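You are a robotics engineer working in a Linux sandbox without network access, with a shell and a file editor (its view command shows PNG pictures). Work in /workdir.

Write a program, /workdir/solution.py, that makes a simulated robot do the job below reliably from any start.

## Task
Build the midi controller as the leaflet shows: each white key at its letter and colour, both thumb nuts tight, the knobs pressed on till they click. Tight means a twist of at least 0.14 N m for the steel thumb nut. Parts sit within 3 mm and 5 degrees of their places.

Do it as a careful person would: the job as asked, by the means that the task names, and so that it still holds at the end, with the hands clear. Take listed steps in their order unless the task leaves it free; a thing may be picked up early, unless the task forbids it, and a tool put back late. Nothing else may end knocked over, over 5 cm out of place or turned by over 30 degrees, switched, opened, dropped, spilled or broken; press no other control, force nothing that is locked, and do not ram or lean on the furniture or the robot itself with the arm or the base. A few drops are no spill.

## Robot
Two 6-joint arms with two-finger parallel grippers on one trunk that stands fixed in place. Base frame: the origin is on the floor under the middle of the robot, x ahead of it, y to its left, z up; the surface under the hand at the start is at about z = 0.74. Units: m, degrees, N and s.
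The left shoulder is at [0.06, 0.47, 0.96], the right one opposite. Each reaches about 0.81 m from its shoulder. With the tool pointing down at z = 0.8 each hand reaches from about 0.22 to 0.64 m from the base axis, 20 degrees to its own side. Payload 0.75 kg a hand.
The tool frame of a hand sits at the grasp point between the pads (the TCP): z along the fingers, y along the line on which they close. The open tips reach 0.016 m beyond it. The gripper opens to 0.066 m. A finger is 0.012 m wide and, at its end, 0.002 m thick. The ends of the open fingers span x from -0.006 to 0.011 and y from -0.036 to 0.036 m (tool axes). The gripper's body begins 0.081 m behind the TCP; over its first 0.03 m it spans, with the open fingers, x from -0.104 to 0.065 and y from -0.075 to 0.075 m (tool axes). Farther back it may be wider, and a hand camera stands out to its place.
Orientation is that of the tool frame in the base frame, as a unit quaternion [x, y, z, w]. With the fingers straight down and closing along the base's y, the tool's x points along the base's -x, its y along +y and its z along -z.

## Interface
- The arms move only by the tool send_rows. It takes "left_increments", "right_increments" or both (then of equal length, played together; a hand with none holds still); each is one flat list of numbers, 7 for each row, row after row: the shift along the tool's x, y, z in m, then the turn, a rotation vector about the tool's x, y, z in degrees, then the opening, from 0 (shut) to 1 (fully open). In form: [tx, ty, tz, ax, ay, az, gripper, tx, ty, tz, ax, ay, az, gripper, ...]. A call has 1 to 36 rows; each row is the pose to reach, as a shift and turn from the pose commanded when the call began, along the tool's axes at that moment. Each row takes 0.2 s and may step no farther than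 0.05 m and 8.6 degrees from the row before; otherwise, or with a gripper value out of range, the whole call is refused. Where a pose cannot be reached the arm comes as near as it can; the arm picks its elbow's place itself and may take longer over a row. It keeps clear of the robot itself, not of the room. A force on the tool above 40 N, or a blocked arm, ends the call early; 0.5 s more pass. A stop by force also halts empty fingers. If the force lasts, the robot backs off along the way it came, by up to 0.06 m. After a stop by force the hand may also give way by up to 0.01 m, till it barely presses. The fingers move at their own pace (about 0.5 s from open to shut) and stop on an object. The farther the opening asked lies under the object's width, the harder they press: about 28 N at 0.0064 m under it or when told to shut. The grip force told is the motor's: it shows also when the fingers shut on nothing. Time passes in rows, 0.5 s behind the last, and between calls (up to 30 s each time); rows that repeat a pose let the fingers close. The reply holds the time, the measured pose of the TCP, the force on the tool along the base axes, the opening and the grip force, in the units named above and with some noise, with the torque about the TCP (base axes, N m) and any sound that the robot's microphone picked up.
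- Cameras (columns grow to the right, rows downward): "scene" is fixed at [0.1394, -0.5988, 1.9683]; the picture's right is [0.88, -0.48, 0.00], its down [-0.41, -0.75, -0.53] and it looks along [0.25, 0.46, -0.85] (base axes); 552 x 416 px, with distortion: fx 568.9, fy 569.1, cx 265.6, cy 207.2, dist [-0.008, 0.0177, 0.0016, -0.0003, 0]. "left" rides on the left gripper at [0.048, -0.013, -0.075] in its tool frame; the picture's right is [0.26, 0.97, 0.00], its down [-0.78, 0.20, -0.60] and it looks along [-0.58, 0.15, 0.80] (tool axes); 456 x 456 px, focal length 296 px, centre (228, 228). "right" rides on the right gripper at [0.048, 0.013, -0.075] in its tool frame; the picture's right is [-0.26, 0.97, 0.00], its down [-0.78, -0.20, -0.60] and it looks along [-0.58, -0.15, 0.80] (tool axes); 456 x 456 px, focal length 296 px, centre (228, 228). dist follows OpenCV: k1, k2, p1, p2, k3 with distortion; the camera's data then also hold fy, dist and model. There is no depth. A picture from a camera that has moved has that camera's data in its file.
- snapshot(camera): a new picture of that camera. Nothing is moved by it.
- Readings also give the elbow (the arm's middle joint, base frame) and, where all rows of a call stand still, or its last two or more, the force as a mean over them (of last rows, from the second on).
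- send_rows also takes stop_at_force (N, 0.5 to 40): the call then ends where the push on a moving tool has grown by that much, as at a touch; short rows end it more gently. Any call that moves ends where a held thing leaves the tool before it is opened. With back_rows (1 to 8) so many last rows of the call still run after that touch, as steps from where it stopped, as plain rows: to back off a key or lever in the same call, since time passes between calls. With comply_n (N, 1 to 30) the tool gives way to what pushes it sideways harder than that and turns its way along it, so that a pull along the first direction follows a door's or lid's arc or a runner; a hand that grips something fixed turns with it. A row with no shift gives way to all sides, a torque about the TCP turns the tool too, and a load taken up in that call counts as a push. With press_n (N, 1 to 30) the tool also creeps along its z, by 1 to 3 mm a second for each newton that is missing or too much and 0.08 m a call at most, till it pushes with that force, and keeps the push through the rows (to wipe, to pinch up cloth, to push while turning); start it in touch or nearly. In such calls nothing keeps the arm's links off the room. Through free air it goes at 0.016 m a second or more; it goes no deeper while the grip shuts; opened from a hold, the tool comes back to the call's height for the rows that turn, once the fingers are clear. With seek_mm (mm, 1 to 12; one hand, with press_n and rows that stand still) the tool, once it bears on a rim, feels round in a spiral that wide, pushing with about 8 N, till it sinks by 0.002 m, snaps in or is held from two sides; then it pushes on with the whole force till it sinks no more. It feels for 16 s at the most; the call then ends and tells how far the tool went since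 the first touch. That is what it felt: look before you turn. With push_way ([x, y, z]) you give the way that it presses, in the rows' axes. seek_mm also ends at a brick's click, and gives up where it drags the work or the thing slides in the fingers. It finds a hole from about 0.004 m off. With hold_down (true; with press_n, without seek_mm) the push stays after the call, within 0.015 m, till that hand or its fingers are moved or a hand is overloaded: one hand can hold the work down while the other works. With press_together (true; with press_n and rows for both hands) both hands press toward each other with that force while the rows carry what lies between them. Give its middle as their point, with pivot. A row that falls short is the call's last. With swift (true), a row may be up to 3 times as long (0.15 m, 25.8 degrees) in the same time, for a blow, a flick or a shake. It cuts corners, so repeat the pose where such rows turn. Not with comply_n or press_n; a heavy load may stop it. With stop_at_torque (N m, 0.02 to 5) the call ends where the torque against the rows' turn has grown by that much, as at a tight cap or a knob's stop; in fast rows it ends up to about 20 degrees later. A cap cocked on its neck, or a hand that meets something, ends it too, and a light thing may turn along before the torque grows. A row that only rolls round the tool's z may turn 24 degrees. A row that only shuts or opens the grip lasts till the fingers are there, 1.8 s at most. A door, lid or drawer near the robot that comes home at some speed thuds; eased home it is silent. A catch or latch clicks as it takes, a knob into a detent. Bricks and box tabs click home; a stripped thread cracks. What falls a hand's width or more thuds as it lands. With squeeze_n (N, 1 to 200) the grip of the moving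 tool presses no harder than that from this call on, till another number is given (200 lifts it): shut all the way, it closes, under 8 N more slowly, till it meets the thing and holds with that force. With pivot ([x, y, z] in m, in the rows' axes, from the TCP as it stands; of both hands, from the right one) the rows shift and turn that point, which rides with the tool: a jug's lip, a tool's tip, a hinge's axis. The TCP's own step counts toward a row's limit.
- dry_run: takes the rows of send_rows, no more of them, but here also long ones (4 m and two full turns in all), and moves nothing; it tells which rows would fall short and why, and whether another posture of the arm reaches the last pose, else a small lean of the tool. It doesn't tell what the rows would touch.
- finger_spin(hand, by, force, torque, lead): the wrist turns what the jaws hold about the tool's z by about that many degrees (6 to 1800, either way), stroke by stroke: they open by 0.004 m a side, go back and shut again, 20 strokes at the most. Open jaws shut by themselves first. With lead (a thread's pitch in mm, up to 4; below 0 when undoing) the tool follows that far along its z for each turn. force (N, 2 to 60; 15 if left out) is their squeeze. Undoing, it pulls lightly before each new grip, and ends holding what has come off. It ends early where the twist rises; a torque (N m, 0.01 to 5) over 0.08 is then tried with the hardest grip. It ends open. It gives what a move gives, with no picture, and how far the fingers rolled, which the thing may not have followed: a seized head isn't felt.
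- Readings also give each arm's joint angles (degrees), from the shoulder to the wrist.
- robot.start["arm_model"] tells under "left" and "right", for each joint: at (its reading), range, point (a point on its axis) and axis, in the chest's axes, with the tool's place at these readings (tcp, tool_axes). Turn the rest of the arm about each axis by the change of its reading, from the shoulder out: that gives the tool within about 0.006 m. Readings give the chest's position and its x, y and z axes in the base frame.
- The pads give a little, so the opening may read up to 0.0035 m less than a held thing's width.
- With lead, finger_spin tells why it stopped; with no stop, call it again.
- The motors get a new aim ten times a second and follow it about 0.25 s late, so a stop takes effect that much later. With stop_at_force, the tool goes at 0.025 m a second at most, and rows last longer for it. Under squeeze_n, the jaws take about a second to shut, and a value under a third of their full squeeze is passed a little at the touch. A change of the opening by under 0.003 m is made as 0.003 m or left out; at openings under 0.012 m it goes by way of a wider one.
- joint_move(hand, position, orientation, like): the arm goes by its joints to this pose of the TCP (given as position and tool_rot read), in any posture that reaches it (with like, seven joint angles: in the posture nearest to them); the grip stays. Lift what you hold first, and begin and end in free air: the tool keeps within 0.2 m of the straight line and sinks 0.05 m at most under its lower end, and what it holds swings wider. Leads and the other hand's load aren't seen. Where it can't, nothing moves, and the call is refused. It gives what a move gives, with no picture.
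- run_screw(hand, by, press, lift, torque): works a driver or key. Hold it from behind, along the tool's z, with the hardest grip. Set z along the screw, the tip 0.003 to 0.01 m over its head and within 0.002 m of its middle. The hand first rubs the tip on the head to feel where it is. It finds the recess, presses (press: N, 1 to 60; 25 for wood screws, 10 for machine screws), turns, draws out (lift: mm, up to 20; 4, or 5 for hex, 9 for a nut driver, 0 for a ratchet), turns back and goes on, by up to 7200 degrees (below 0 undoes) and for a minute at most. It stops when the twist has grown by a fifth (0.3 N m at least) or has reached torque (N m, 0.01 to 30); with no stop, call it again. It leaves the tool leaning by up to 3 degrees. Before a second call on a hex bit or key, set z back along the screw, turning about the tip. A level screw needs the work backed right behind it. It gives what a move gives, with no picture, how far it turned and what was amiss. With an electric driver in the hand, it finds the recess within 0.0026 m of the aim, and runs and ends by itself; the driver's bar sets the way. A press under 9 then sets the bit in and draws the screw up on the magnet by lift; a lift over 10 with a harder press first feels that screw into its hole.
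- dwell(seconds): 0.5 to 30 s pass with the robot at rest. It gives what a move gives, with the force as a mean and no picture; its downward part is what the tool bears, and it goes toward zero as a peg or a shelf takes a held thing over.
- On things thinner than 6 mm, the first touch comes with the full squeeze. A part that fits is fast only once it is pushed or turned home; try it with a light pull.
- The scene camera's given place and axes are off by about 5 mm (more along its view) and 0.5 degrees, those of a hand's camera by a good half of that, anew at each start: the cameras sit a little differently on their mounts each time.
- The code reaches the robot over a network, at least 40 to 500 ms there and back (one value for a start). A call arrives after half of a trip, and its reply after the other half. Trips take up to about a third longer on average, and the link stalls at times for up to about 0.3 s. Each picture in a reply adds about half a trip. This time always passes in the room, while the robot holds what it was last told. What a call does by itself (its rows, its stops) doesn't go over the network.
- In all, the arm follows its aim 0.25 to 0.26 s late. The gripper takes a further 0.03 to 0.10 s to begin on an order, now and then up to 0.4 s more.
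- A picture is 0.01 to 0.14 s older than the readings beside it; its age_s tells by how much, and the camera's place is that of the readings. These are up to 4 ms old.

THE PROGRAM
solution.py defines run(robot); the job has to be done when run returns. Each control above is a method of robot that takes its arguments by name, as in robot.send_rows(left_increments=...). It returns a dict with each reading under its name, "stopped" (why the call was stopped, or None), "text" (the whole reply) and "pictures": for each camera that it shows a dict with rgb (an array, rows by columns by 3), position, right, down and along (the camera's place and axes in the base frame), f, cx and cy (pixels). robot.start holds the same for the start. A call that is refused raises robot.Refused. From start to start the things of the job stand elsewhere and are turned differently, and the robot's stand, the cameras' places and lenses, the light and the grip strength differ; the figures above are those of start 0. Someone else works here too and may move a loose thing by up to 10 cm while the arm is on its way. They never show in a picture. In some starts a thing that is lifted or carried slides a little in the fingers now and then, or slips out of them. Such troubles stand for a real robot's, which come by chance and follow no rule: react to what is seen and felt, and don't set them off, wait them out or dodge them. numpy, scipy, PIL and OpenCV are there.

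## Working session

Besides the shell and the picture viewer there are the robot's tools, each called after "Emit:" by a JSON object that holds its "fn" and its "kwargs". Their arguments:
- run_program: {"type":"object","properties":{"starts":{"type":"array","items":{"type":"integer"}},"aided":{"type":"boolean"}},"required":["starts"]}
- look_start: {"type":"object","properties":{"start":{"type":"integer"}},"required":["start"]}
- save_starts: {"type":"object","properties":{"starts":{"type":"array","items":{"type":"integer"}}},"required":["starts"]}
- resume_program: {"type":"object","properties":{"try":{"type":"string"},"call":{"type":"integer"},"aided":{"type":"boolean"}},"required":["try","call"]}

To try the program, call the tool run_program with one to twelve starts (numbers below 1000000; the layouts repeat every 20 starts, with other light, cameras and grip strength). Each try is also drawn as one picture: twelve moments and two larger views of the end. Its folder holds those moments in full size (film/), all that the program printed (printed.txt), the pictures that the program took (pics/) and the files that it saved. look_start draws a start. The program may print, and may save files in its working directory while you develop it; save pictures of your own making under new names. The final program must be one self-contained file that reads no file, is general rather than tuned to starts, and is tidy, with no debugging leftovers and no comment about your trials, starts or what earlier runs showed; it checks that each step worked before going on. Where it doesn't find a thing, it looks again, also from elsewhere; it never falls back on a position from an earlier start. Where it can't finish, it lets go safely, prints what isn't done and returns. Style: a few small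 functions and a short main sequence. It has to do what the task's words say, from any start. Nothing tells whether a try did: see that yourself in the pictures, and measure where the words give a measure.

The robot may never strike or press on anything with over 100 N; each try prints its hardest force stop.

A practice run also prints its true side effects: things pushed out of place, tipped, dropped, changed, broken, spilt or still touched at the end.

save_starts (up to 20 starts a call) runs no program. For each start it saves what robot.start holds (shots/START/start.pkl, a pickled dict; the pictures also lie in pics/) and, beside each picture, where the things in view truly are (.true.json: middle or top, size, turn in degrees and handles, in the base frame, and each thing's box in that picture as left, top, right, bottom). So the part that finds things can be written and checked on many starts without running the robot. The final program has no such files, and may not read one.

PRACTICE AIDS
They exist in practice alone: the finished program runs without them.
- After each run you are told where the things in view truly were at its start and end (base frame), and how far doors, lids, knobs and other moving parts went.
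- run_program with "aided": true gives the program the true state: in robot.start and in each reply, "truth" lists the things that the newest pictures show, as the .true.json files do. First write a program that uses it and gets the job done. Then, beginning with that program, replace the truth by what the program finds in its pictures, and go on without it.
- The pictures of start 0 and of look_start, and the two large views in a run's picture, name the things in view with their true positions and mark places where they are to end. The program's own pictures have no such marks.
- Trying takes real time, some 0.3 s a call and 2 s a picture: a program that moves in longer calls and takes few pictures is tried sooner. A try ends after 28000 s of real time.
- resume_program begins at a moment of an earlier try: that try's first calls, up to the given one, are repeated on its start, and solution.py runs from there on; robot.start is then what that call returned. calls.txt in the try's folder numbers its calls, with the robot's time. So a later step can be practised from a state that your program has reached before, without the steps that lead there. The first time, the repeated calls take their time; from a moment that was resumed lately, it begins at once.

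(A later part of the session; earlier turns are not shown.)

Emit:
{"fn": "run_program", "kwargs": {"starts": [62,68,49,51,52,56,57,78,74,86,60,70]}}

```text
start 62: the program ran to its end; ended at 3116 s after 1641 calls; force stops 0; side effects: none; picture: runs/031_start62/film.png
truly, at the start (base frame, m): contact strip middle [0.4, -0.35, 0.762], turned -90.0 degrees; low c key middle [0.517, 0.153, 0.756], turned -90.0 degrees; black key middle [0.546, -0.271, 0.761], turned -75.0 degrees; d key middle [0.352, 0.101, 0.756], turned -90.0 degrees; black key middle [0.515, -0.311, 0.761], turned -90.0 degrees; e key middle [0.517, 0.049, 0.756], turned -90.0 degrees; f key middle [0.288, 0.254, 0.755], turned -175.0 degrees; black key middle [0.515, -0.352, 0.761], turned -90.0 degrees; g key middle [0.352, 0.049, 0.756], turned -90.0 degrees; black key middle [0.515, -0.393, 0.761], turned -90.0 degrees; a key middle [0.517, 0.101, 0.756], turned -90.0 degrees; black key middle [0.529, -0.484, 0.758], turned -177.0 degrees; b key middle [0.352, 0.153, 0.756], turned -90.0 degrees; high c key middle [0.484, 0.274, 0.754], turned 9.0 degrees; control rail middle [0.317, -0.11, 0.768], turned -90.0 degrees; steel thumb nut middle [0.25, -0.251, 0.75], turned -94.0 degrees
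truly, at the end (base frame, m): low c key middle [0.46, -0.033, 0.776], turned -90.0 degrees; black key middle [0.483, -0.071, 0.781], turned -90.0 degrees; d key middle [0.46, -0.057, 0.776], turned -90.0 degrees; black key middle [0.483, -0.112, 0.781], turned -90.0 degrees; e key middle [0.46, -0.08, 0.776], turned -90.0 degrees; f key middle [0.46, -0.103, 0.776], turned -90.0 degrees; black key middle [0.484, -0.138, 0.781], turned -90.0 degrees; g key middle [0.46, -0.127, 0.776], turned -90.0 degrees; black key middle [0.484, -0.165, 0.781], turned -90.0 degrees; a key middle [0.46, -0.15, 0.776], turned -90.0 degrees; black key middle [0.483, -0.043, 0.781], turned -89.0 degrees; b key middle [0.461, -0.174, 0.776], turned -90.0 degrees; high c key middle [0.461, -0.197, 0.776], turned -90.0 degrees; control rail middle [0.518, -0.116, 0.8], turned -89.0 degrees; steel thumb nut middle [0.518, -0.222, 0.807], turned 62.0 degrees; steel thumb nut middle [0.517, -0.009, 0.807], turned -152.0 degrees
contact strip: in place
C key: in place
D key: in place
E key: in place
F key: in place
G key: in place
A key: in place
B key: the fingers missed
B key: in place
high C key: in place
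C# key: in place
D# key: in place
F# key: in place
G# key: in place
A# key: in place
control rail: stopped in row 5 (right hand): the held thing left the tool; the commanded pose is now the measured one
control rail: stopped in row 1 (right hand): the held thing left the tool; the commanded pose is now the measured one
control rail: in place
left thumb nut: twist 0.44 N m
left thumb nut: in place
right thumb nut: twist 0.37 N m
right thumb nut: in place
orange knob: in place
green knob: in place
19 of 19 1641

start 68: the program ran to its end; ended at 2886 s after 1723 calls; force stops 0; side effects: none; picture: runs/031_start68/film.png
truly, at the start (base frame, m): contact strip middle [0.45, -0.3, 0.762], turned -90.0 degrees; low c key middle [0.567, 0.203, 0.756], turned -90.0 degrees; black key middle [0.565, -0.22, 0.761], turned -90.0 degrees; d key middle [0.402, 0.151, 0.756], turned -90.0 degrees; black key middle [0.565, -0.261, 0.761], turned -90.0 degrees; e key middle [0.567, 0.099, 0.756], turned -90.0 degrees; f key middle [0.421, 0.31, 0.754], turned 138.0 degrees; black key middle [0.565, -0.302, 0.761], turned -90.0 degrees; g key middle [0.402, 0.099, 0.756], turned -90.0 degrees; black key middle [0.565, -0.343, 0.761], turned -90.0 degrees; a key middle [0.567, 0.151, 0.756], turned -90.0 degrees; black key middle [0.636, -0.486, 0.752], turned -73.0 degrees; b key middle [0.402, 0.203, 0.756], turned -90.0 degrees; high c key middle [0.567, 0.255, 0.756], turned -90.0 degrees; control rail middle [0.31, -0.044, 0.759], turned 89.0 degrees; steel thumb nut middle [0.294, -0.243, 0.75], turned 94.0 degrees
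truly, at the end (base frame, m): low c key middle [0.535, 0.014, 0.776], turned -94.0 degrees; black key middle [0.556, -0.025, 0.781], turned -93.0 degrees; d key middle [0.533, -0.01, 0.776], turned -94.0 degrees; black key middle [0.553, -0.066, 0.781], turned -94.0 degrees; e key middle [0.532, -0.033, 0.776], turned -94.0 degrees; f key middle [0.53, -0.057, 0.776], turned -94.0 degrees; black key middle [0.558, 0.003, 0.781], turned -93.0 degrees; g key middle [0.529, -0.08, 0.776], turned -94.0 degrees; black key middle [0.549, -0.12, 0.781], turned -95.0 degrees; a key middle [0.527, -0.103, 0.776], turned -94.0 degrees; black key middle [0.551, -0.093, 0.781], turned -94.0 degrees; b key middle [0.525, -0.126, 0.776], turned -94.0 degrees; high c key middle [0.524, -0.15, 0.776], turned -94.0 degrees; control rail middle [0.589, -0.073, 0.8], turned -94.0 degrees; steel thumb nut middle [0.58, -0.179, 0.807], turned -38.0 degrees; steel thumb nut middle [0.595, 0.034, 0.807], turned 104.0 degrees
contact strip: in place
C key: in place
D key: in place
E key: in place
F key: in place
G key: in place
A key: in place
B key: in place
high C key: in place
C# key: in place
D# key: in place
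F# key: in place
G# key: in place
A# key: in place
control rail: in place
left thumb nut: twist 0.52 N m
left thumb nut: in place
right thumb nut: twist 0.47 N m
right thumb nut: in place
orange knob: in place
green knob: in place
19 of 19 1723

start 49: the program ran to its end; ended at 2504 s after 1769 calls; force stops 0; side effects: none; picture: runs/031_start49/film.png
truly, at the start (base frame, m): contact strip middle [0.4, -0.25, 0.762], turned -90.0 degrees; low c key middle [0.517, 0.253, 0.756], turned -90.0 degrees; black key middle [0.508, -0.157, 0.761], turned 96.0 degrees; d key middle [0.352, 0.201, 0.756], turned -90.0 degrees; black key middle [0.515, -0.211, 0.761], turned -90.0 degrees; e key middle [0.517, 0.149, 0.756], turned -90.0 degrees; f key middle [0.386, 0.374, 0.754], turned -165.0 degrees; black key middle [0.515, -0.252, 0.761], turned -90.0 degrees; g key middle [0.352, 0.149, 0.756], turned -90.0 degrees; black key middle [0.515, -0.293, 0.761], turned -90.0 degrees; a key middle [0.54, 0.2, 0.756], turned 97.0 degrees; black key middle [0.399, -0.455, 0.752], turned -8.0 degrees; b key middle [0.352, 0.253, 0.756], turned -90.0 degrees; high c key middle [0.561, 0.372, 0.753], turned 145.0 degrees; control rail middle [0.317, -0.01, 0.768], turned -90.0 degrees; steel thumb nut middle [0.305, -0.177, 0.757], turned 169.0 degrees
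truly, at the end (base frame, m): contact strip middle [0.442, -0.009, 0.764], turned 90.0 degrees; low c key middle [0.463, 0.072, 0.776], turned -90.0 degrees; black key middle [0.487, 0.034, 0.781], turned -90.0 degrees; d key middle [0.463, 0.049, 0.776], turned -90.0 degrees; black key middle [0.487, -0.006, 0.781], turned -90.0 degrees; e key middle [0.463, 0.025, 0.776], turned -91.0 degrees; f key middle [0.463, 0.002, 0.776], turned -91.0 degrees; black key middle [0.486, -0.06, 0.781], turned -91.0 degrees; g key middle [0.463, -0.022, 0.776], turned -91.0 degrees; black key middle [0.486, -0.033, 0.781], turned -91.0 degrees; a key middle [0.463, -0.045, 0.776], turned -90.0 degrees; black key middle [0.487, 0.063, 0.781], turned -91.0 degrees; b key middle [0.463, -0.068, 0.776], turned -90.0 degrees; high c key middle [0.463, -0.092, 0.776], turned -90.0 degrees; control rail middle [0.522, -0.009, 0.8], turned -90.0 degrees; steel thumb nut middle [0.52, -0.117, 0.807], turned -119.0 degrees
contact strip: in place
C key: in place
D key: in place
E key: in place
F key: in place
G key: in place
A key: in place
B key: in place
high C key: stopped in row 4 (right hand): the held thing left the tool; the commanded pose is now the measured one
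high C key: in place
C# key: in place
D# key: in place
F# key: in place
G# key: the G# key has turned in the fingers
G# key: in place
A# key: in place
control rail: in place
left thumb nut: twist 0.50 N m
left thumb nut: in place
right thumb nut: twist 0.41 N m
right thumb nut: in place
orange knob: in place
green knob: in place
19 of 19 1769

start 51: the program ran to its end; ended at 2995 s after 1983 calls; force stops 0; side effects: none; picture: runs/031_start51/film.png
truly, at the start (base frame, m): contact strip middle [0.45, -0.2, 0.762], turned -90.0 degrees; low c key middle [0.567, 0.303, 0.756], turned -90.0 degrees; black key middle [0.609, -0.111, 0.761], turned 100.0 degrees; d key middle [0.402, 0.251, 0.756], turned -90.0 degrees; black key middle [0.565, -0.161, 0.761], turned -90.0 degrees; e key middle [0.567, 0.199, 0.756], turned -90.0 degrees; f key middle [0.423, 0.396, 0.756], turned -47.0 degrees; black key middle [0.565, -0.202, 0.761], turned -90.0 degrees; g key middle [0.402, 0.199, 0.756], turned -90.0 degrees; black key middle [0.565, -0.243, 0.761], turned -90.0 degrees; a key middle [0.567, 0.251, 0.756], turned -90.0 degrees; black key middle [0.642, -0.372, 0.752], turned -56.0 degrees; b key middle [0.402, 0.303, 0.756], turned -90.0 degrees; high c key middle [0.563, 0.427, 0.753], turned -136.0 degrees; control rail middle [0.367, 0.04, 0.768], turned -90.0 degrees; steel thumb nut middle [0.4, -0.134, 0.757], turned -172.0 degrees
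truly, at the end (base frame, m): contact strip middle [0.49, 0.045, 0.764], turned 93.0 degrees; low c key middle [0.506, 0.128, 0.776], turned -87.0 degrees; black key middle [0.529, 0.12, 0.781], turned -87.0 degrees; d key middle [0.507, 0.105, 0.776], turned -87.0 degrees; black key middle [0.531, 0.092, 0.781], turned -87.0 degrees; e key middle [0.508, 0.081, 0.776], turned -87.0 degrees; f key middle [0.509, 0.058, 0.776], turned -87.0 degrees; black key middle [0.533, 0.051, 0.781], turned -88.0 degrees; g key middle [0.511, 0.035, 0.776], turned -87.0 degrees; black key middle [0.534, 0.024, 0.781], turned -87.0 degrees; a key middle [0.512, 0.011, 0.776], turned -87.0 degrees; black key middle [0.536, -0.003, 0.781], turned -88.0 degrees; b key middle [0.513, -0.012, 0.776], turned -87.0 degrees; high c key middle [0.515, -0.036, 0.776], turned -87.0 degrees; control rail middle [0.568, 0.05, 0.8], turned -87.0 degrees; steel thumb nut middle [0.574, -0.057, 0.807], turned -70.0 degrees
contact strip: in place
C key: the fingers missed
C key: in place
D key: in place
E key: in place
F key: in place
G key: in place
A key: in place
B key: in place
high C key: in place
C# key: in place
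D# key: in place
F# key: the F# key is not where it was put
F# key: the F# key is not where it was put
F# key: in place
G# key: in place
A# key: in place
control rail: in place
left thumb nut: twist 0.37 N m
left thumb nut: in place
right thumb nut: twist 0.40 N m
right thumb nut: in place
orange knob: in place
green knob: in place
19 of 19 1983

start 52: the program ran to its end; ended at 2914 s after 2074 calls; force stops 0; side effects: none; picture: runs/031_start52/film.png
truly, at the start (base frame, m): contact strip middle [0.5, -0.2, 0.762], turned -90.0 degrees; low c key middle [0.617, 0.303, 0.756], turned -90.0 degrees; black key middle [0.615, -0.12, 0.761], turned -90.0 degrees; d key middle [0.452, 0.251, 0.756], turned -90.0 degrees; black key middle [0.615, -0.161, 0.761], turned -90.0 degrees; e key middle [0.617, 0.199, 0.756], turned -90.0 degrees; f key middle [0.408, 0.384, 0.756], turned 54.0 degrees; black key middle [0.624, -0.207, 0.761], turned 94.0 degrees; g key middle [0.452, 0.199, 0.756], turned -90.0 degrees; black key middle [0.615, -0.243, 0.761], turned -90.0 degrees; a key middle [0.617, 0.251, 0.756], turned -90.0 degrees; black key middle [0.615, -0.287, 0.761], turned 103.0 degrees; b key middle [0.452, 0.303, 0.756], turned -90.0 degrees; high c key middle [0.603, 0.43, 0.753], turned -24.0 degrees; control rail middle [0.417, 0.04, 0.768], turned -90.0 degrees; steel thumb nut middle [0.371, -0.137, 0.757], turned -173.0 degrees
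truly, at the end (base frame, m): low c key middle [0.568, 0.127, 0.776], turned -87.0 degrees; black key middle [0.592, 0.09, 0.781], turned -87.0 degrees; d key middle [0.569, 0.103, 0.776], turned -87.0 degrees; black key middle [0.594, 0.049, 0.781], turned -88.0 degrees; e key middle [0.569, 0.079, 0.776], turned -88.0 degrees; f key middle [0.57, 0.056, 0.776], turned -87.0 degrees; black key middle [0.591, 0.118, 0.781], turned -87.0 degrees; g key middle [0.571, 0.033, 0.776], turned -88.0 degrees; black key middle [0.596, -0.005, 0.781], turned -89.0 degrees; a key middle [0.572, 0.01, 0.776], turned -88.0 degrees; black key middle [0.595, 0.022, 0.781], turned -88.0 degrees; b key middle [0.574, -0.014, 0.776], turned -87.0 degrees; high c key middle [0.574, -0.038, 0.776], turned -88.0 degrees; control rail middle [0.63, 0.047, 0.8], turned -88.0 degrees; steel thumb nut middle [0.625, 0.153, 0.807], turned -116.0 degrees; steel thumb nut middle [0.634, -0.06, 0.807], turned -58.0 degrees
contact strip: in place
C key: in place
D key: in place
E key: in place
F key: in place
G key: in place
A key: in place
B key: in place
high C key: in place
C# key: in place
D# key: in place
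F# key: in place
G# key: in place
A# key: the A# key has turned in the fingers
A# key: in place
control rail: in place
left thumb nut: twist 0.50 N m
left thumb nut: in place
right thumb nut: stopped in row 4 (right hand): the held thing left the tool; the commanded pose is now the measured one
right thumb nut: twist 0.43 N m
right thumb nut: in place
orange knob: in place
green knob: in place
19 of 19 2074

start 56: the program ran to its end; ended at 3140 s after 1778 calls; force stops 0; side effects: none; picture: runs/031_start56/film.png
truly, at the start (base frame, m): contact strip middle [0.4, -0.25, 0.762], turned -90.0 degrees; low c key middle [0.516, 0.244, 0.756], turned 89.0 degrees; black key middle [0.515, -0.17, 0.761], turned -90.0 degrees; d key middle [0.352, 0.201, 0.756], turned -90.0 degrees; black key middle [0.515, -0.211, 0.761], turned -90.0 degrees; e key middle [0.517, 0.149, 0.756], turned -90.0 degrees; f key middle [0.39, 0.441, 0.747], turned -88.0 degrees; black key middle [0.558, -0.241, 0.761], turned 88.0 degrees; g key middle [0.352, 0.149, 0.756], turned -90.0 degrees; black key middle [0.515, -0.293, 0.761], turned -90.0 degrees; a key middle [0.517, 0.201, 0.756], turned -90.0 degrees; black key middle [0.593, -0.444, 0.752], turned 167.0 degrees; b key middle [0.352, 0.253, 0.756], turned -90.0 degrees; high c key middle [0.498, 0.347, 0.756], turned -30.0 degrees; control rail middle [0.317, -0.01, 0.768], turned -90.0 degrees; steel thumb nut middle [0.283, -0.175, 0.757], turned 75.0 degrees
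truly, at the end (base frame, m): contact strip middle [0.445, -0.01, 0.764], turned 90.0 degrees; low c key middle [0.465, 0.073, 0.776], turned -90.0 degrees; black key middle [0.489, -0.032, 0.781], turned -89.0 degrees; d key middle [0.466, 0.049, 0.776], turned -90.0 degrees; black key middle [0.489, -0.006, 0.781], turned -89.0 degrees; e key middle [0.465, 0.026, 0.776], turned -90.0 degrees; f key middle [0.465, 0.003, 0.776], turned -90.0 degrees; black key middle [0.488, 0.064, 0.781], turned -90.0 degrees; g key middle [0.466, -0.021, 0.776], turned -89.0 degrees; black key middle [0.49, -0.059, 0.781], turned -90.0 degrees; a key middle [0.466, -0.044, 0.776], turned -89.0 degrees; black key middle [0.489, 0.036, 0.781], turned -90.0 degrees; b key middle [0.466, -0.067, 0.776], turned -90.0 degrees; high c key middle [0.467, -0.091, 0.776], turned -89.0 degrees; control rail middle [0.524, -0.009, 0.8], turned -89.0 degrees; steel thumb nut middle [0.523, 0.098, 0.807], turned 154.0 degrees
contact strip: in place
C key: in place
D key: in place
E key: in place
F key: in place
G key: in place
A key: in place
B key: the fingers missed
B key: in place
high C key: in place
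C# key: in place
D# key: in place
F# key: in place
G# key: in place
A# key: in place
control rail: the control rail has turned in the fingers
control rail: in place
left thumb nut: twist 0.52 N m
left thumb nut: in place
right thumb nut: twist 0.43 N m
right thumb nut: in place
orange knob: in place
green knob: in place
19 of 19 1778

start 57: the program ran to its end; ended at 2414 s after 1672 calls; force stops 0; side effects: none; picture: runs/031_start57/film.png
truly, at the start (base frame, m): contact strip middle [0.4, -0.3, 0.762], turned -90.0 degrees; low c key middle [0.517, 0.203, 0.756], turned -90.0 degrees; black key middle [0.493, -0.234, 0.761], turned 77.0 degrees; d key middle [0.352, 0.151, 0.756], turned -90.0 degrees; black key middle [0.584, -0.28, 0.761], turned -178.0 degrees; e key middle [0.517, 0.099, 0.756], turned -90.0 degrees; black key middle [0.515, -0.302, 0.761], turned -90.0 degrees; g key middle [0.352, 0.099, 0.756], turned -90.0 degrees; black key middle [0.499, -0.347, 0.761], turned -104.0 degrees; a key middle [0.517, 0.151, 0.756], turned -90.0 degrees; black key middle [0.641, -0.483, 0.752], turned -142.0 degrees; b key middle [0.352, 0.203, 0.756], turned -90.0 degrees; high c key middle [0.56, 0.352, 0.747], turned -139.0 degrees; control rail middle [0.317, -0.06, 0.768], turned -90.0 degrees; steel thumb nut middle [0.325, -0.223, 0.757], turned -90.0 degrees; steel thumb nut middle [0.311, -0.278, 0.757], turned 176.0 degrees
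truly, at the end (base frame, m): contact strip middle [0.448, -0.059, 0.764], turned 90.0 degrees; low c key middle [0.468, 0.023, 0.776], turned -90.0 degrees; black key middle [0.491, 0.014, 0.781], turned -89.0 degrees; d key middle [0.468, -0.001, 0.776], turned -90.0 degrees; black key middle [0.491, -0.014, 0.781], turned -90.0 degrees; e key middle [0.468, -0.024, 0.776], turned -90.0 degrees; f key middle [0.468, -0.048, 0.776], turned -90.0 degrees; black key middle [0.491, -0.056, 0.781], turned -90.0 degrees; g key middle [0.468, -0.071, 0.776], turned -90.0 degrees; black key middle [0.491, -0.082, 0.781], turned -90.0 degrees; a key middle [0.468, -0.094, 0.776], turned -90.0 degrees; black key middle [0.491, -0.109, 0.781], turned -90.0 degrees; b key middle [0.468, -0.118, 0.776], turned -90.0 degrees; high c key middle [0.468, -0.141, 0.776], turned -90.0 degrees; control rail middle [0.527, -0.058, 0.8], turned -90.0 degrees; steel thumb nut middle [0.526, -0.166, 0.807], turned -51.0 degrees
contact strip: in place
C key: in place
D key: in place
E key: in place
F key: in place
G key: in place
A key: in place
B key: in place
high C key: in place
C# key: the C# key has turned in the fingers
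C# key: in place
D# key: in place
F# key: in place
G# key: in place
A# key: in place
control rail: in place
left thumb nut: twist 0.42 N m
left thumb nut: in place
right thumb nut: twist 0.42 N m
right thumb nut: in place
orange knob: in place
green knob: in place
19 of 19 1672

start 78: the program ran to its end; ended at 2956 s after 2043 calls; force stops 0; side effects: none; picture: runs/031_start78/film.png
truly, at the start (base frame, m): contact strip middle [0.45, -0.3, 0.762], turned -90.0 degrees; low c key middle [0.615, 0.204, 0.756], turned -99.0 degrees; black key middle [0.538, -0.21, 0.761], turned -79.0 degrees; d key middle [0.402, 0.151, 0.756], turned -90.0 degrees; black key middle [0.565, -0.261, 0.761], turned -90.0 degrees; e key middle [0.567, 0.099, 0.756], turned -90.0 degrees; f key middle [0.401, 0.356, 0.747], turned -110.0 degrees; black key middle [0.565, -0.302, 0.761], turned -90.0 degrees; g key middle [0.402, 0.099, 0.756], turned -90.0 degrees; black key middle [0.565, -0.343, 0.761], turned -90.0 degrees; a key middle [0.567, 0.151, 0.756], turned -90.0 degrees; black key middle [0.563, -0.431, 0.746], turned 91.0 degrees; b key middle [0.402, 0.203, 0.756], turned -90.0 degrees; high c key middle [0.563, 0.332, 0.753], turned 163.0 degrees; control rail middle [0.367, -0.06, 0.768], turned -90.0 degrees; steel thumb nut middle [0.375, -0.223, 0.757], turned -90.0 degrees
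truly, at the end (base frame, m): contact strip middle [0.516, -0.062, 0.764], turned -89.0 degrees; low c key middle [0.535, 0.02, 0.776], turned -89.0 degrees; black key middle [0.559, -0.058, 0.781], turned -89.0 degrees; d key middle [0.535, -0.003, 0.776], turned -89.0 degrees; black key middle [0.558, 0.011, 0.781], turned -89.0 degrees; e key middle [0.536, -0.027, 0.776], turned -89.0 degrees; f key middle [0.536, -0.05, 0.776], turned -89.0 degrees; black key middle [0.559, -0.017, 0.781], turned -89.0 degrees; g key middle [0.536, -0.074, 0.776], turned -89.0 degrees; black key middle [0.56, -0.085, 0.781], turned -89.0 degrees; a key middle [0.537, -0.097, 0.776], turned -89.0 degrees; black key middle [0.56, -0.112, 0.781], turned -89.0 degrees; b key middle [0.537, -0.12, 0.776], turned -89.0 degrees; high c key middle [0.537, -0.144, 0.776], turned -89.0 degrees; control rail middle [0.595, -0.06, 0.8], turned -89.0 degrees; steel thumb nut middle [0.593, 0.046, 0.807], turned -14.0 degrees
contact strip: in place
C key: in place
D key: in place
E key: the fingers missed
E key: the fingers missed
E key: in place
F key: in place
G key: in place
A key: in place
B key: in place
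high C key: stopped in row 4 (right hand): the held thing left the tool; the commanded pose is now the measured one
high C key: in place
C# key: in place
D# key: in place
F# key: in place
G# key: in place
A# key: in place
control rail: in place
left thumb nut: twist 0.40 N m
left thumb nut: in place
right thumb nut: twist 0.36 N m
right thumb nut: in place
orange knob: in place
green knob: in place
19 of 19 2043

start 74: the program ran to its end; ended at 2569 s after 1777 calls; force stops 0; side effects: none; picture: runs/031_start74/film.png
truly, at the start (base frame, m): contact strip middle [0.45, -0.2, 0.762], turned -90.0 degrees; low c key middle [0.567, 0.303, 0.756], turned -90.0 degrees; black key middle [0.565, -0.12, 0.761], turned -90.0 degrees; d key middle [0.402, 0.251, 0.756], turned -90.0 degrees; black key middle [0.565, -0.161, 0.761], turned -90.0 degrees; e key middle [0.567, 0.199, 0.756], turned -90.0 degrees; f key middle [0.493, 0.496, 0.747], turned -96.0 degrees; black key middle [0.623, -0.211, 0.761], turned -92.0 degrees; g key middle [0.402, 0.199, 0.756], turned -90.0 degrees; black key middle [0.565, -0.243, 0.761], turned -90.0 degrees; a key middle [0.567, 0.251, 0.756], turned -90.0 degrees; black key middle [0.609, -0.374, 0.752], turned -157.0 degrees; b key middle [0.402, 0.303, 0.756], turned -90.0 degrees; high c key middle [0.594, 0.381, 0.756], turned 122.0 degrees; control rail middle [0.367, 0.04, 0.768], turned -90.0 degrees; steel thumb nut middle [0.348, -0.119, 0.757], turned 92.0 degrees
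truly, at the end (base frame, m): contact strip middle [0.487, 0.043, 0.764], turned -85.0 degrees; low c key middle [0.501, 0.126, 0.776], turned -85.0 degrees; black key middle [0.53, 0.05, 0.781], turned -85.0 degrees; d key middle [0.502, 0.103, 0.776], turned -85.0 degrees; black key middle [0.527, 0.091, 0.781], turned -84.0 degrees; e key middle [0.504, 0.079, 0.776], turned -85.0 degrees; f key middle [0.506, 0.056, 0.776], turned -85.0 degrees; black key middle [0.532, 0.023, 0.781], turned -85.0 degrees; g key middle [0.508, 0.033, 0.776], turned -85.0 degrees; black key middle [0.535, -0.003, 0.781], turned -86.0 degrees; a key middle [0.51, 0.01, 0.776], turned -85.0 degrees; black key middle [0.524, 0.119, 0.781], turned -84.0 degrees; b key middle [0.512, -0.013, 0.776], turned -85.0 degrees; high c key middle [0.514, -0.037, 0.776], turned -85.0 degrees; control rail middle [0.565, 0.049, 0.8], turned -85.0 degrees; steel thumb nut middle [0.575, -0.057, 0.807], turned -90.0 degrees
contact strip: in place
C key: in place
D key: in place
E key: in place
F key: in place
G key: in place
A key: in place
B key: in place
high C key: in place
C# key: in place
D# key: in place
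F# key: in place
G# key: in place
A# key: in place
control rail: in place
left thumb nut: twist 0.50 N m
left thumb nut: in place
right thumb nut: twist 0.38 N m
right thumb nut: in place
orange knob: in place
green knob: in place
19 of 19 1777

start 86: the program ran to its end; ended at 1217 s after 588 calls; force stops 0; side effects: none; picture: runs/031_start86/film.png
truly, at the start (base frame, m): contact strip middle [0.5, -0.25, 0.762], turned -90.0 degrees; low c key middle [0.617, 0.253, 0.756], turned -90.0 degrees; black key middle [0.615, -0.17, 0.761], turned -90.0 degrees; d key middle [0.452, 0.201, 0.756], turned -90.0 degrees; black key middle [0.615, -0.211, 0.761], turned -90.0 degrees; e key middle [0.617, 0.149, 0.756], turned -90.0 degrees; f key middle [0.398, 0.364, 0.754], turned 13.0 degrees; black key middle [0.615, -0.252, 0.761], turned -90.0 degrees; g key middle [0.452, 0.149, 0.756], turned -90.0 degrees; black key middle [0.615, -0.293, 0.761], turned -90.0 degrees; a key middle [0.617, 0.201, 0.756], turned -90.0 degrees; black key middle [0.437, -0.432, 0.752], turned -109.0 degrees; b key middle [0.452, 0.253, 0.756], turned -90.0 degrees; high c key middle [0.665, 0.299, 0.756], turned -92.0 degrees; control rail middle [0.443, -0.042, 0.767], turned 88.0 degrees; steel thumb nut middle [0.406, -0.208, 0.757], turned 68.0 degrees
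truly, at the end (base frame, m): contact strip middle [0.438, -0.192, 0.754], turned 119.0 degrees; low c key middle [0.617, 0.253, 0.756], turned -90.0 degrees; black key middle [0.615, -0.17, 0.761], turned -90.0 degrees; d key middle [0.452, 0.201, 0.756], turned -90.0 degrees; black key middle [0.615, -0.211, 0.761], turned -90.0 degrees; e key middle [0.617, 0.149, 0.756], turned -90.0 degrees; f key middle [0.398, 0.364, 0.754], turned 13.0 degrees; black key middle [0.615, -0.252, 0.761], turned -90.0 degrees; g key middle [0.452, 0.149, 0.756], turned -90.0 degrees; black key middle [0.615, -0.293, 0.761], turned -90.0 degrees; a key middle [0.617, 0.201, 0.756], turned -90.0 degrees; black key middle [0.437, -0.432, 0.752], turned -109.0 degrees; b key middle [0.452, 0.253, 0.756], turned -90.0 degrees; high c key middle [0.665, 0.299, 0.756], turned -92.0 degrees; control rail middle [0.515, -0.472, 0.751], turned -136.0 degrees; steel thumb nut middle [0.406, -0.208, 0.757], turned 68.0 degrees
contact strip: stopped in row 11 (right hand): the held thing left the tool; the commanded pose is now the measured one
contact strip: the fingers missed
contact strip: the fingers missed
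contact strip: the fingers missed
contact strip: the fingers missed
contact strip: stopped (right hand): the held thing left the tool; the commanded pose is now the measured one
contact strip: the contact strip is not where it was
contact strip: the contact strip is not held as it seemed
contact strip: the contact strip is not where it was put
061, in build
    persist(bench, part, advance, lambda: part.seated and part.fast)
    ~~~~~~~^^^^^^^^^^^^^^^^^^^^^^^^^^^^^^^^^^^^^^^^^^^^^^^^^^^^^^^^^
  File "solution.py", line 1980, in persist
    raise Stuck(f'the {part.name} would not go in')
<run_path>.Stuck: the contact strip would not go in

0 of 19 588

start 60: the program ran to its end; ended at 3521 s after 2320 calls; force stops 0; side effects: none; picture: runs/031_start60/film.png
truly, at the start (base frame, m): contact strip middle [0.5, -0.2, 0.762], turned -90.0 degrees; low c key middle [0.627, 0.333, 0.756], turned 92.0 degrees; black key middle [0.615, -0.12, 0.761], turned -90.0 degrees; d key middle [0.452, 0.251, 0.756], turned -90.0 degrees; black key middle [0.615, -0.161, 0.761], turned -90.0 degrees; e key middle [0.617, 0.199, 0.756], turned -90.0 degrees; f key middle [0.404, 0.462, 0.747], turned 149.0 degrees; black key middle [0.615, -0.202, 0.761], turned -90.0 degrees; g key middle [0.452, 0.199, 0.756], turned -90.0 degrees; black key middle [0.615, -0.243, 0.761], turned -90.0 degrees; a key middle [0.62, 0.282, 0.756], turned -93.0 degrees; black key middle [0.626, -0.295, 0.761], turned -60.0 degrees; b key middle [0.452, 0.303, 0.756], turned -90.0 degrees; high c key middle [0.619, 0.397, 0.754], turned 82.0 degrees; control rail middle [0.417, 0.04, 0.768], turned -90.0 degrees; steel thumb nut middle [0.459, -0.129, 0.757], turned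 -44.0 degrees
truly, at the end (base frame, m): contact strip middle [0.552, 0.054, 0.764], turned -81.0 degrees; low c key middle [0.559, 0.137, 0.776], turned -81.0 degrees; black key middle [0.595, 0.064, 0.781], turned -81.0 degrees; d key middle [0.563, 0.114, 0.776], turned -81.0 degrees; black key middle [0.588, 0.104, 0.781], turned -79.0 degrees; e key middle [0.567, 0.091, 0.776], turned -81.0 degrees; f key middle [0.57, 0.068, 0.776], turned -80.0 degrees; black key middle [0.603, 0.011, 0.781], turned -82.0 degrees; g key middle [0.574, 0.045, 0.776], turned -81.0 degrees; black key middle [0.599, 0.038, 0.781], turned -81.0 degrees; a key middle [0.578, 0.022, 0.776], turned -81.0 degrees; black key middle [0.583, 0.132, 0.781], turned -79.0 degrees; b key middle [0.582, -0.001, 0.776], turned -81.0 degrees; high c key middle [0.586, -0.024, 0.776], turned -81.0 degrees; control rail middle [0.63, 0.066, 0.8], turned -81.0 degrees; steel thumb nut middle [0.613, 0.171, 0.807], turned -129.0 degrees
contact strip: stopped in row 16 (right hand): the held thing left the tool; the commanded pose is now the measured one
contact strip: the fingers missed
contact strip: the fingers missed
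contact strip: in place
C key: the C key cannot be put in as it is held
C key: stopped (left hand): the held thing left the tool; the commanded pose is now the measured one
C key: stopped in row 6 (left hand): the held thing left the tool; the commanded pose is now the measured one
C key: stopped in row 13 (right hand): the held thing left the tool; the commanded pose is now the measured one
C key: the fingers missed
C key: in place
D key: in place
E key: in place
F key: in place
G key: stopped in row 5 (left hand): the held thing left the tool; the commanded pose is now the measured one
G key: in place
A key: in place
B key: in place
high C key: in place
C# key: in place
D# key: in place
F# key: in place
G# key: in place
A# key: in place
control rail: in place
left thumb nut: twist 0.42 N m
left thumb nut: in place
right thumb nut: twist 0.30 N m
right thumb nut: in place
orange knob: in place
green knob: in place
19 of 19 2320

start 70: the program ran to its end; ended at 3321 s after 2412 calls; force stops 0; side effects: none; picture: runs/031_start70/film.png
truly, at the start (base frame, m): contact strip middle [0.5, -0.2, 0.762], turned -90.0 degrees; low c key middle [0.617, 0.303, 0.756], turned -90.0 degrees; black key middle [0.644, -0.123, 0.761], turned -100.0 degrees; d key middle [0.452, 0.251, 0.756], turned -90.0 degrees; black key middle [0.615, -0.161, 0.761], turned -90.0 degrees; e key middle [0.617, 0.199, 0.756], turned -90.0 degrees; f key middle [0.45, 0.419, 0.753], turned -49.0 degrees; black key middle [0.615, -0.202, 0.761], turned -90.0 degrees; g key middle [0.452, 0.199, 0.756], turned -90.0 degrees; black key middle [0.615, -0.243, 0.761], turned -90.0 degrees; a key middle [0.617, 0.251, 0.756], turned -90.0 degrees; black key middle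 [0.637, -0.315, 0.761], turned -180.0 degrees; b key middle [0.452, 0.303, 0.756], turned -90.0 degrees; high c key middle [0.607, 0.387, 0.756], turned -99.0 degrees; control rail middle [0.417, 0.04, 0.768], turned -90.0 degrees; steel thumb nut middle [0.425, -0.123, 0.757], turned -90.0 degrees
truly, at the end (base frame, m): contact strip middle [0.543, 0.041, 0.764], turned 94.0 degrees; low c key middle [0.557, 0.124, 0.776], turned -86.0 degrees; black key middle [0.586, 0.047, 0.781], turned -86.0 degrees; d key middle [0.558, 0.1, 0.776], turned -86.0 degrees; black key middle [0.59, -0.006, 0.781], turned -87.0 degrees; e key middle [0.56, 0.077, 0.776], turned -86.0 degrees; f key middle [0.562, 0.054, 0.776], turned -85.0 degrees; black key middle [0.583, 0.088, 0.781], turned -84.0 degrees; g key middle [0.564, 0.031, 0.776], turned -86.0 degrees; black key middle [0.588, 0.021, 0.781], turned -87.0 degrees; a key middle [0.565, 0.008, 0.776], turned -86.0 degrees; black key middle [0.58, 0.116, 0.781], turned -84.0 degrees; b key middle [0.567, -0.016, 0.776], turned -86.0 degrees; high c key middle [0.569, -0.039, 0.776], turned -86.0 degrees; control rail middle [0.622, 0.047, 0.8], turned -86.0 degrees; steel thumb nut middle [0.629, -0.06, 0.807], turned -79.0 degrees
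contact strip: in place
C key: in place
D key: in place
E key: in place
F key: in place
G key: in place
A key: in place
B key: in place
high C key: in place
C# key: in place
D# key: in place
F# key: in place
G# key: in place
A# key: the A# key has turned in the fingers
A# key: the A# key has turned in the fingers
A# key: the A# key has turned in the fingers
A# key: in place
control rail: in place
left thumb nut: twist 0.49 N m
left thumb nut: in place
right thumb nut: twist 0.31 N m
right thumb nut: in place
orange knob: in place
green knob: in place
19 of 19 2412
```

```bash
cd /workdir; ls; wc -l src/*.py; cp -r src src_v11; ls runs 2>/dev/null | tail -20; cat dev/ev.sh; cat dev/lg.sh
```

```text
__pycache__
dev
pics
runs
shots
solution.py
src
src_v1
src_v10
src_v2
src_v3
src_v4
src_v5
src_v6
src_v7
src_v8
src_v9
start0
v
    79 src/a_geometry.py
   244 src/b_vision.py
    39 src/c_kinematics.py
   208 src/d_kit.py
   241 src/e_arm.py
   362 src/f_find.py
   254 src/g_bench.py
   149 src/h_plan.py
   211 src/i_hands.py
   103 src/j_fasten.py
   162 src/k_job.py
    35 src/z_main.py
  2087 total
030_start45
030_start47
030_start50
030_start53
030_start54
030_start55
030_start59
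030_start66
031_start49
031_start51
031_start52
031_start56
031_start57
031_start60
031_start62
031_start68
031_start70
031_start74
031_start78
031_start86
#!/bin/bash
# ev.sh run [from] [to] : main events
sed -n "/${2:-start}/,/${3:-NEVERMORE}/p" /workdir/runs/$1/log.txt | grep -E "^(MOVE|DROP|MISHAP|find|closer|STROKE|Traceback|  SAID)|Error|Stuck" | sed -E 's/array//g; s/np.float64//g; s/ +/ /g; s/\[ /[/g' | cut -c1-${5:-150} | head -${4:-70}
#!/bin/bash
# lg.sh run from to
sed -n "/$2/,/$3/p" /workdir/runs/$1/log.txt | sed -E 's/array//g; s/np.float64//g; s/ +/ /g; s/\[ /[/g' | cut -c1-${5:-140} | head -${4:-60}
```

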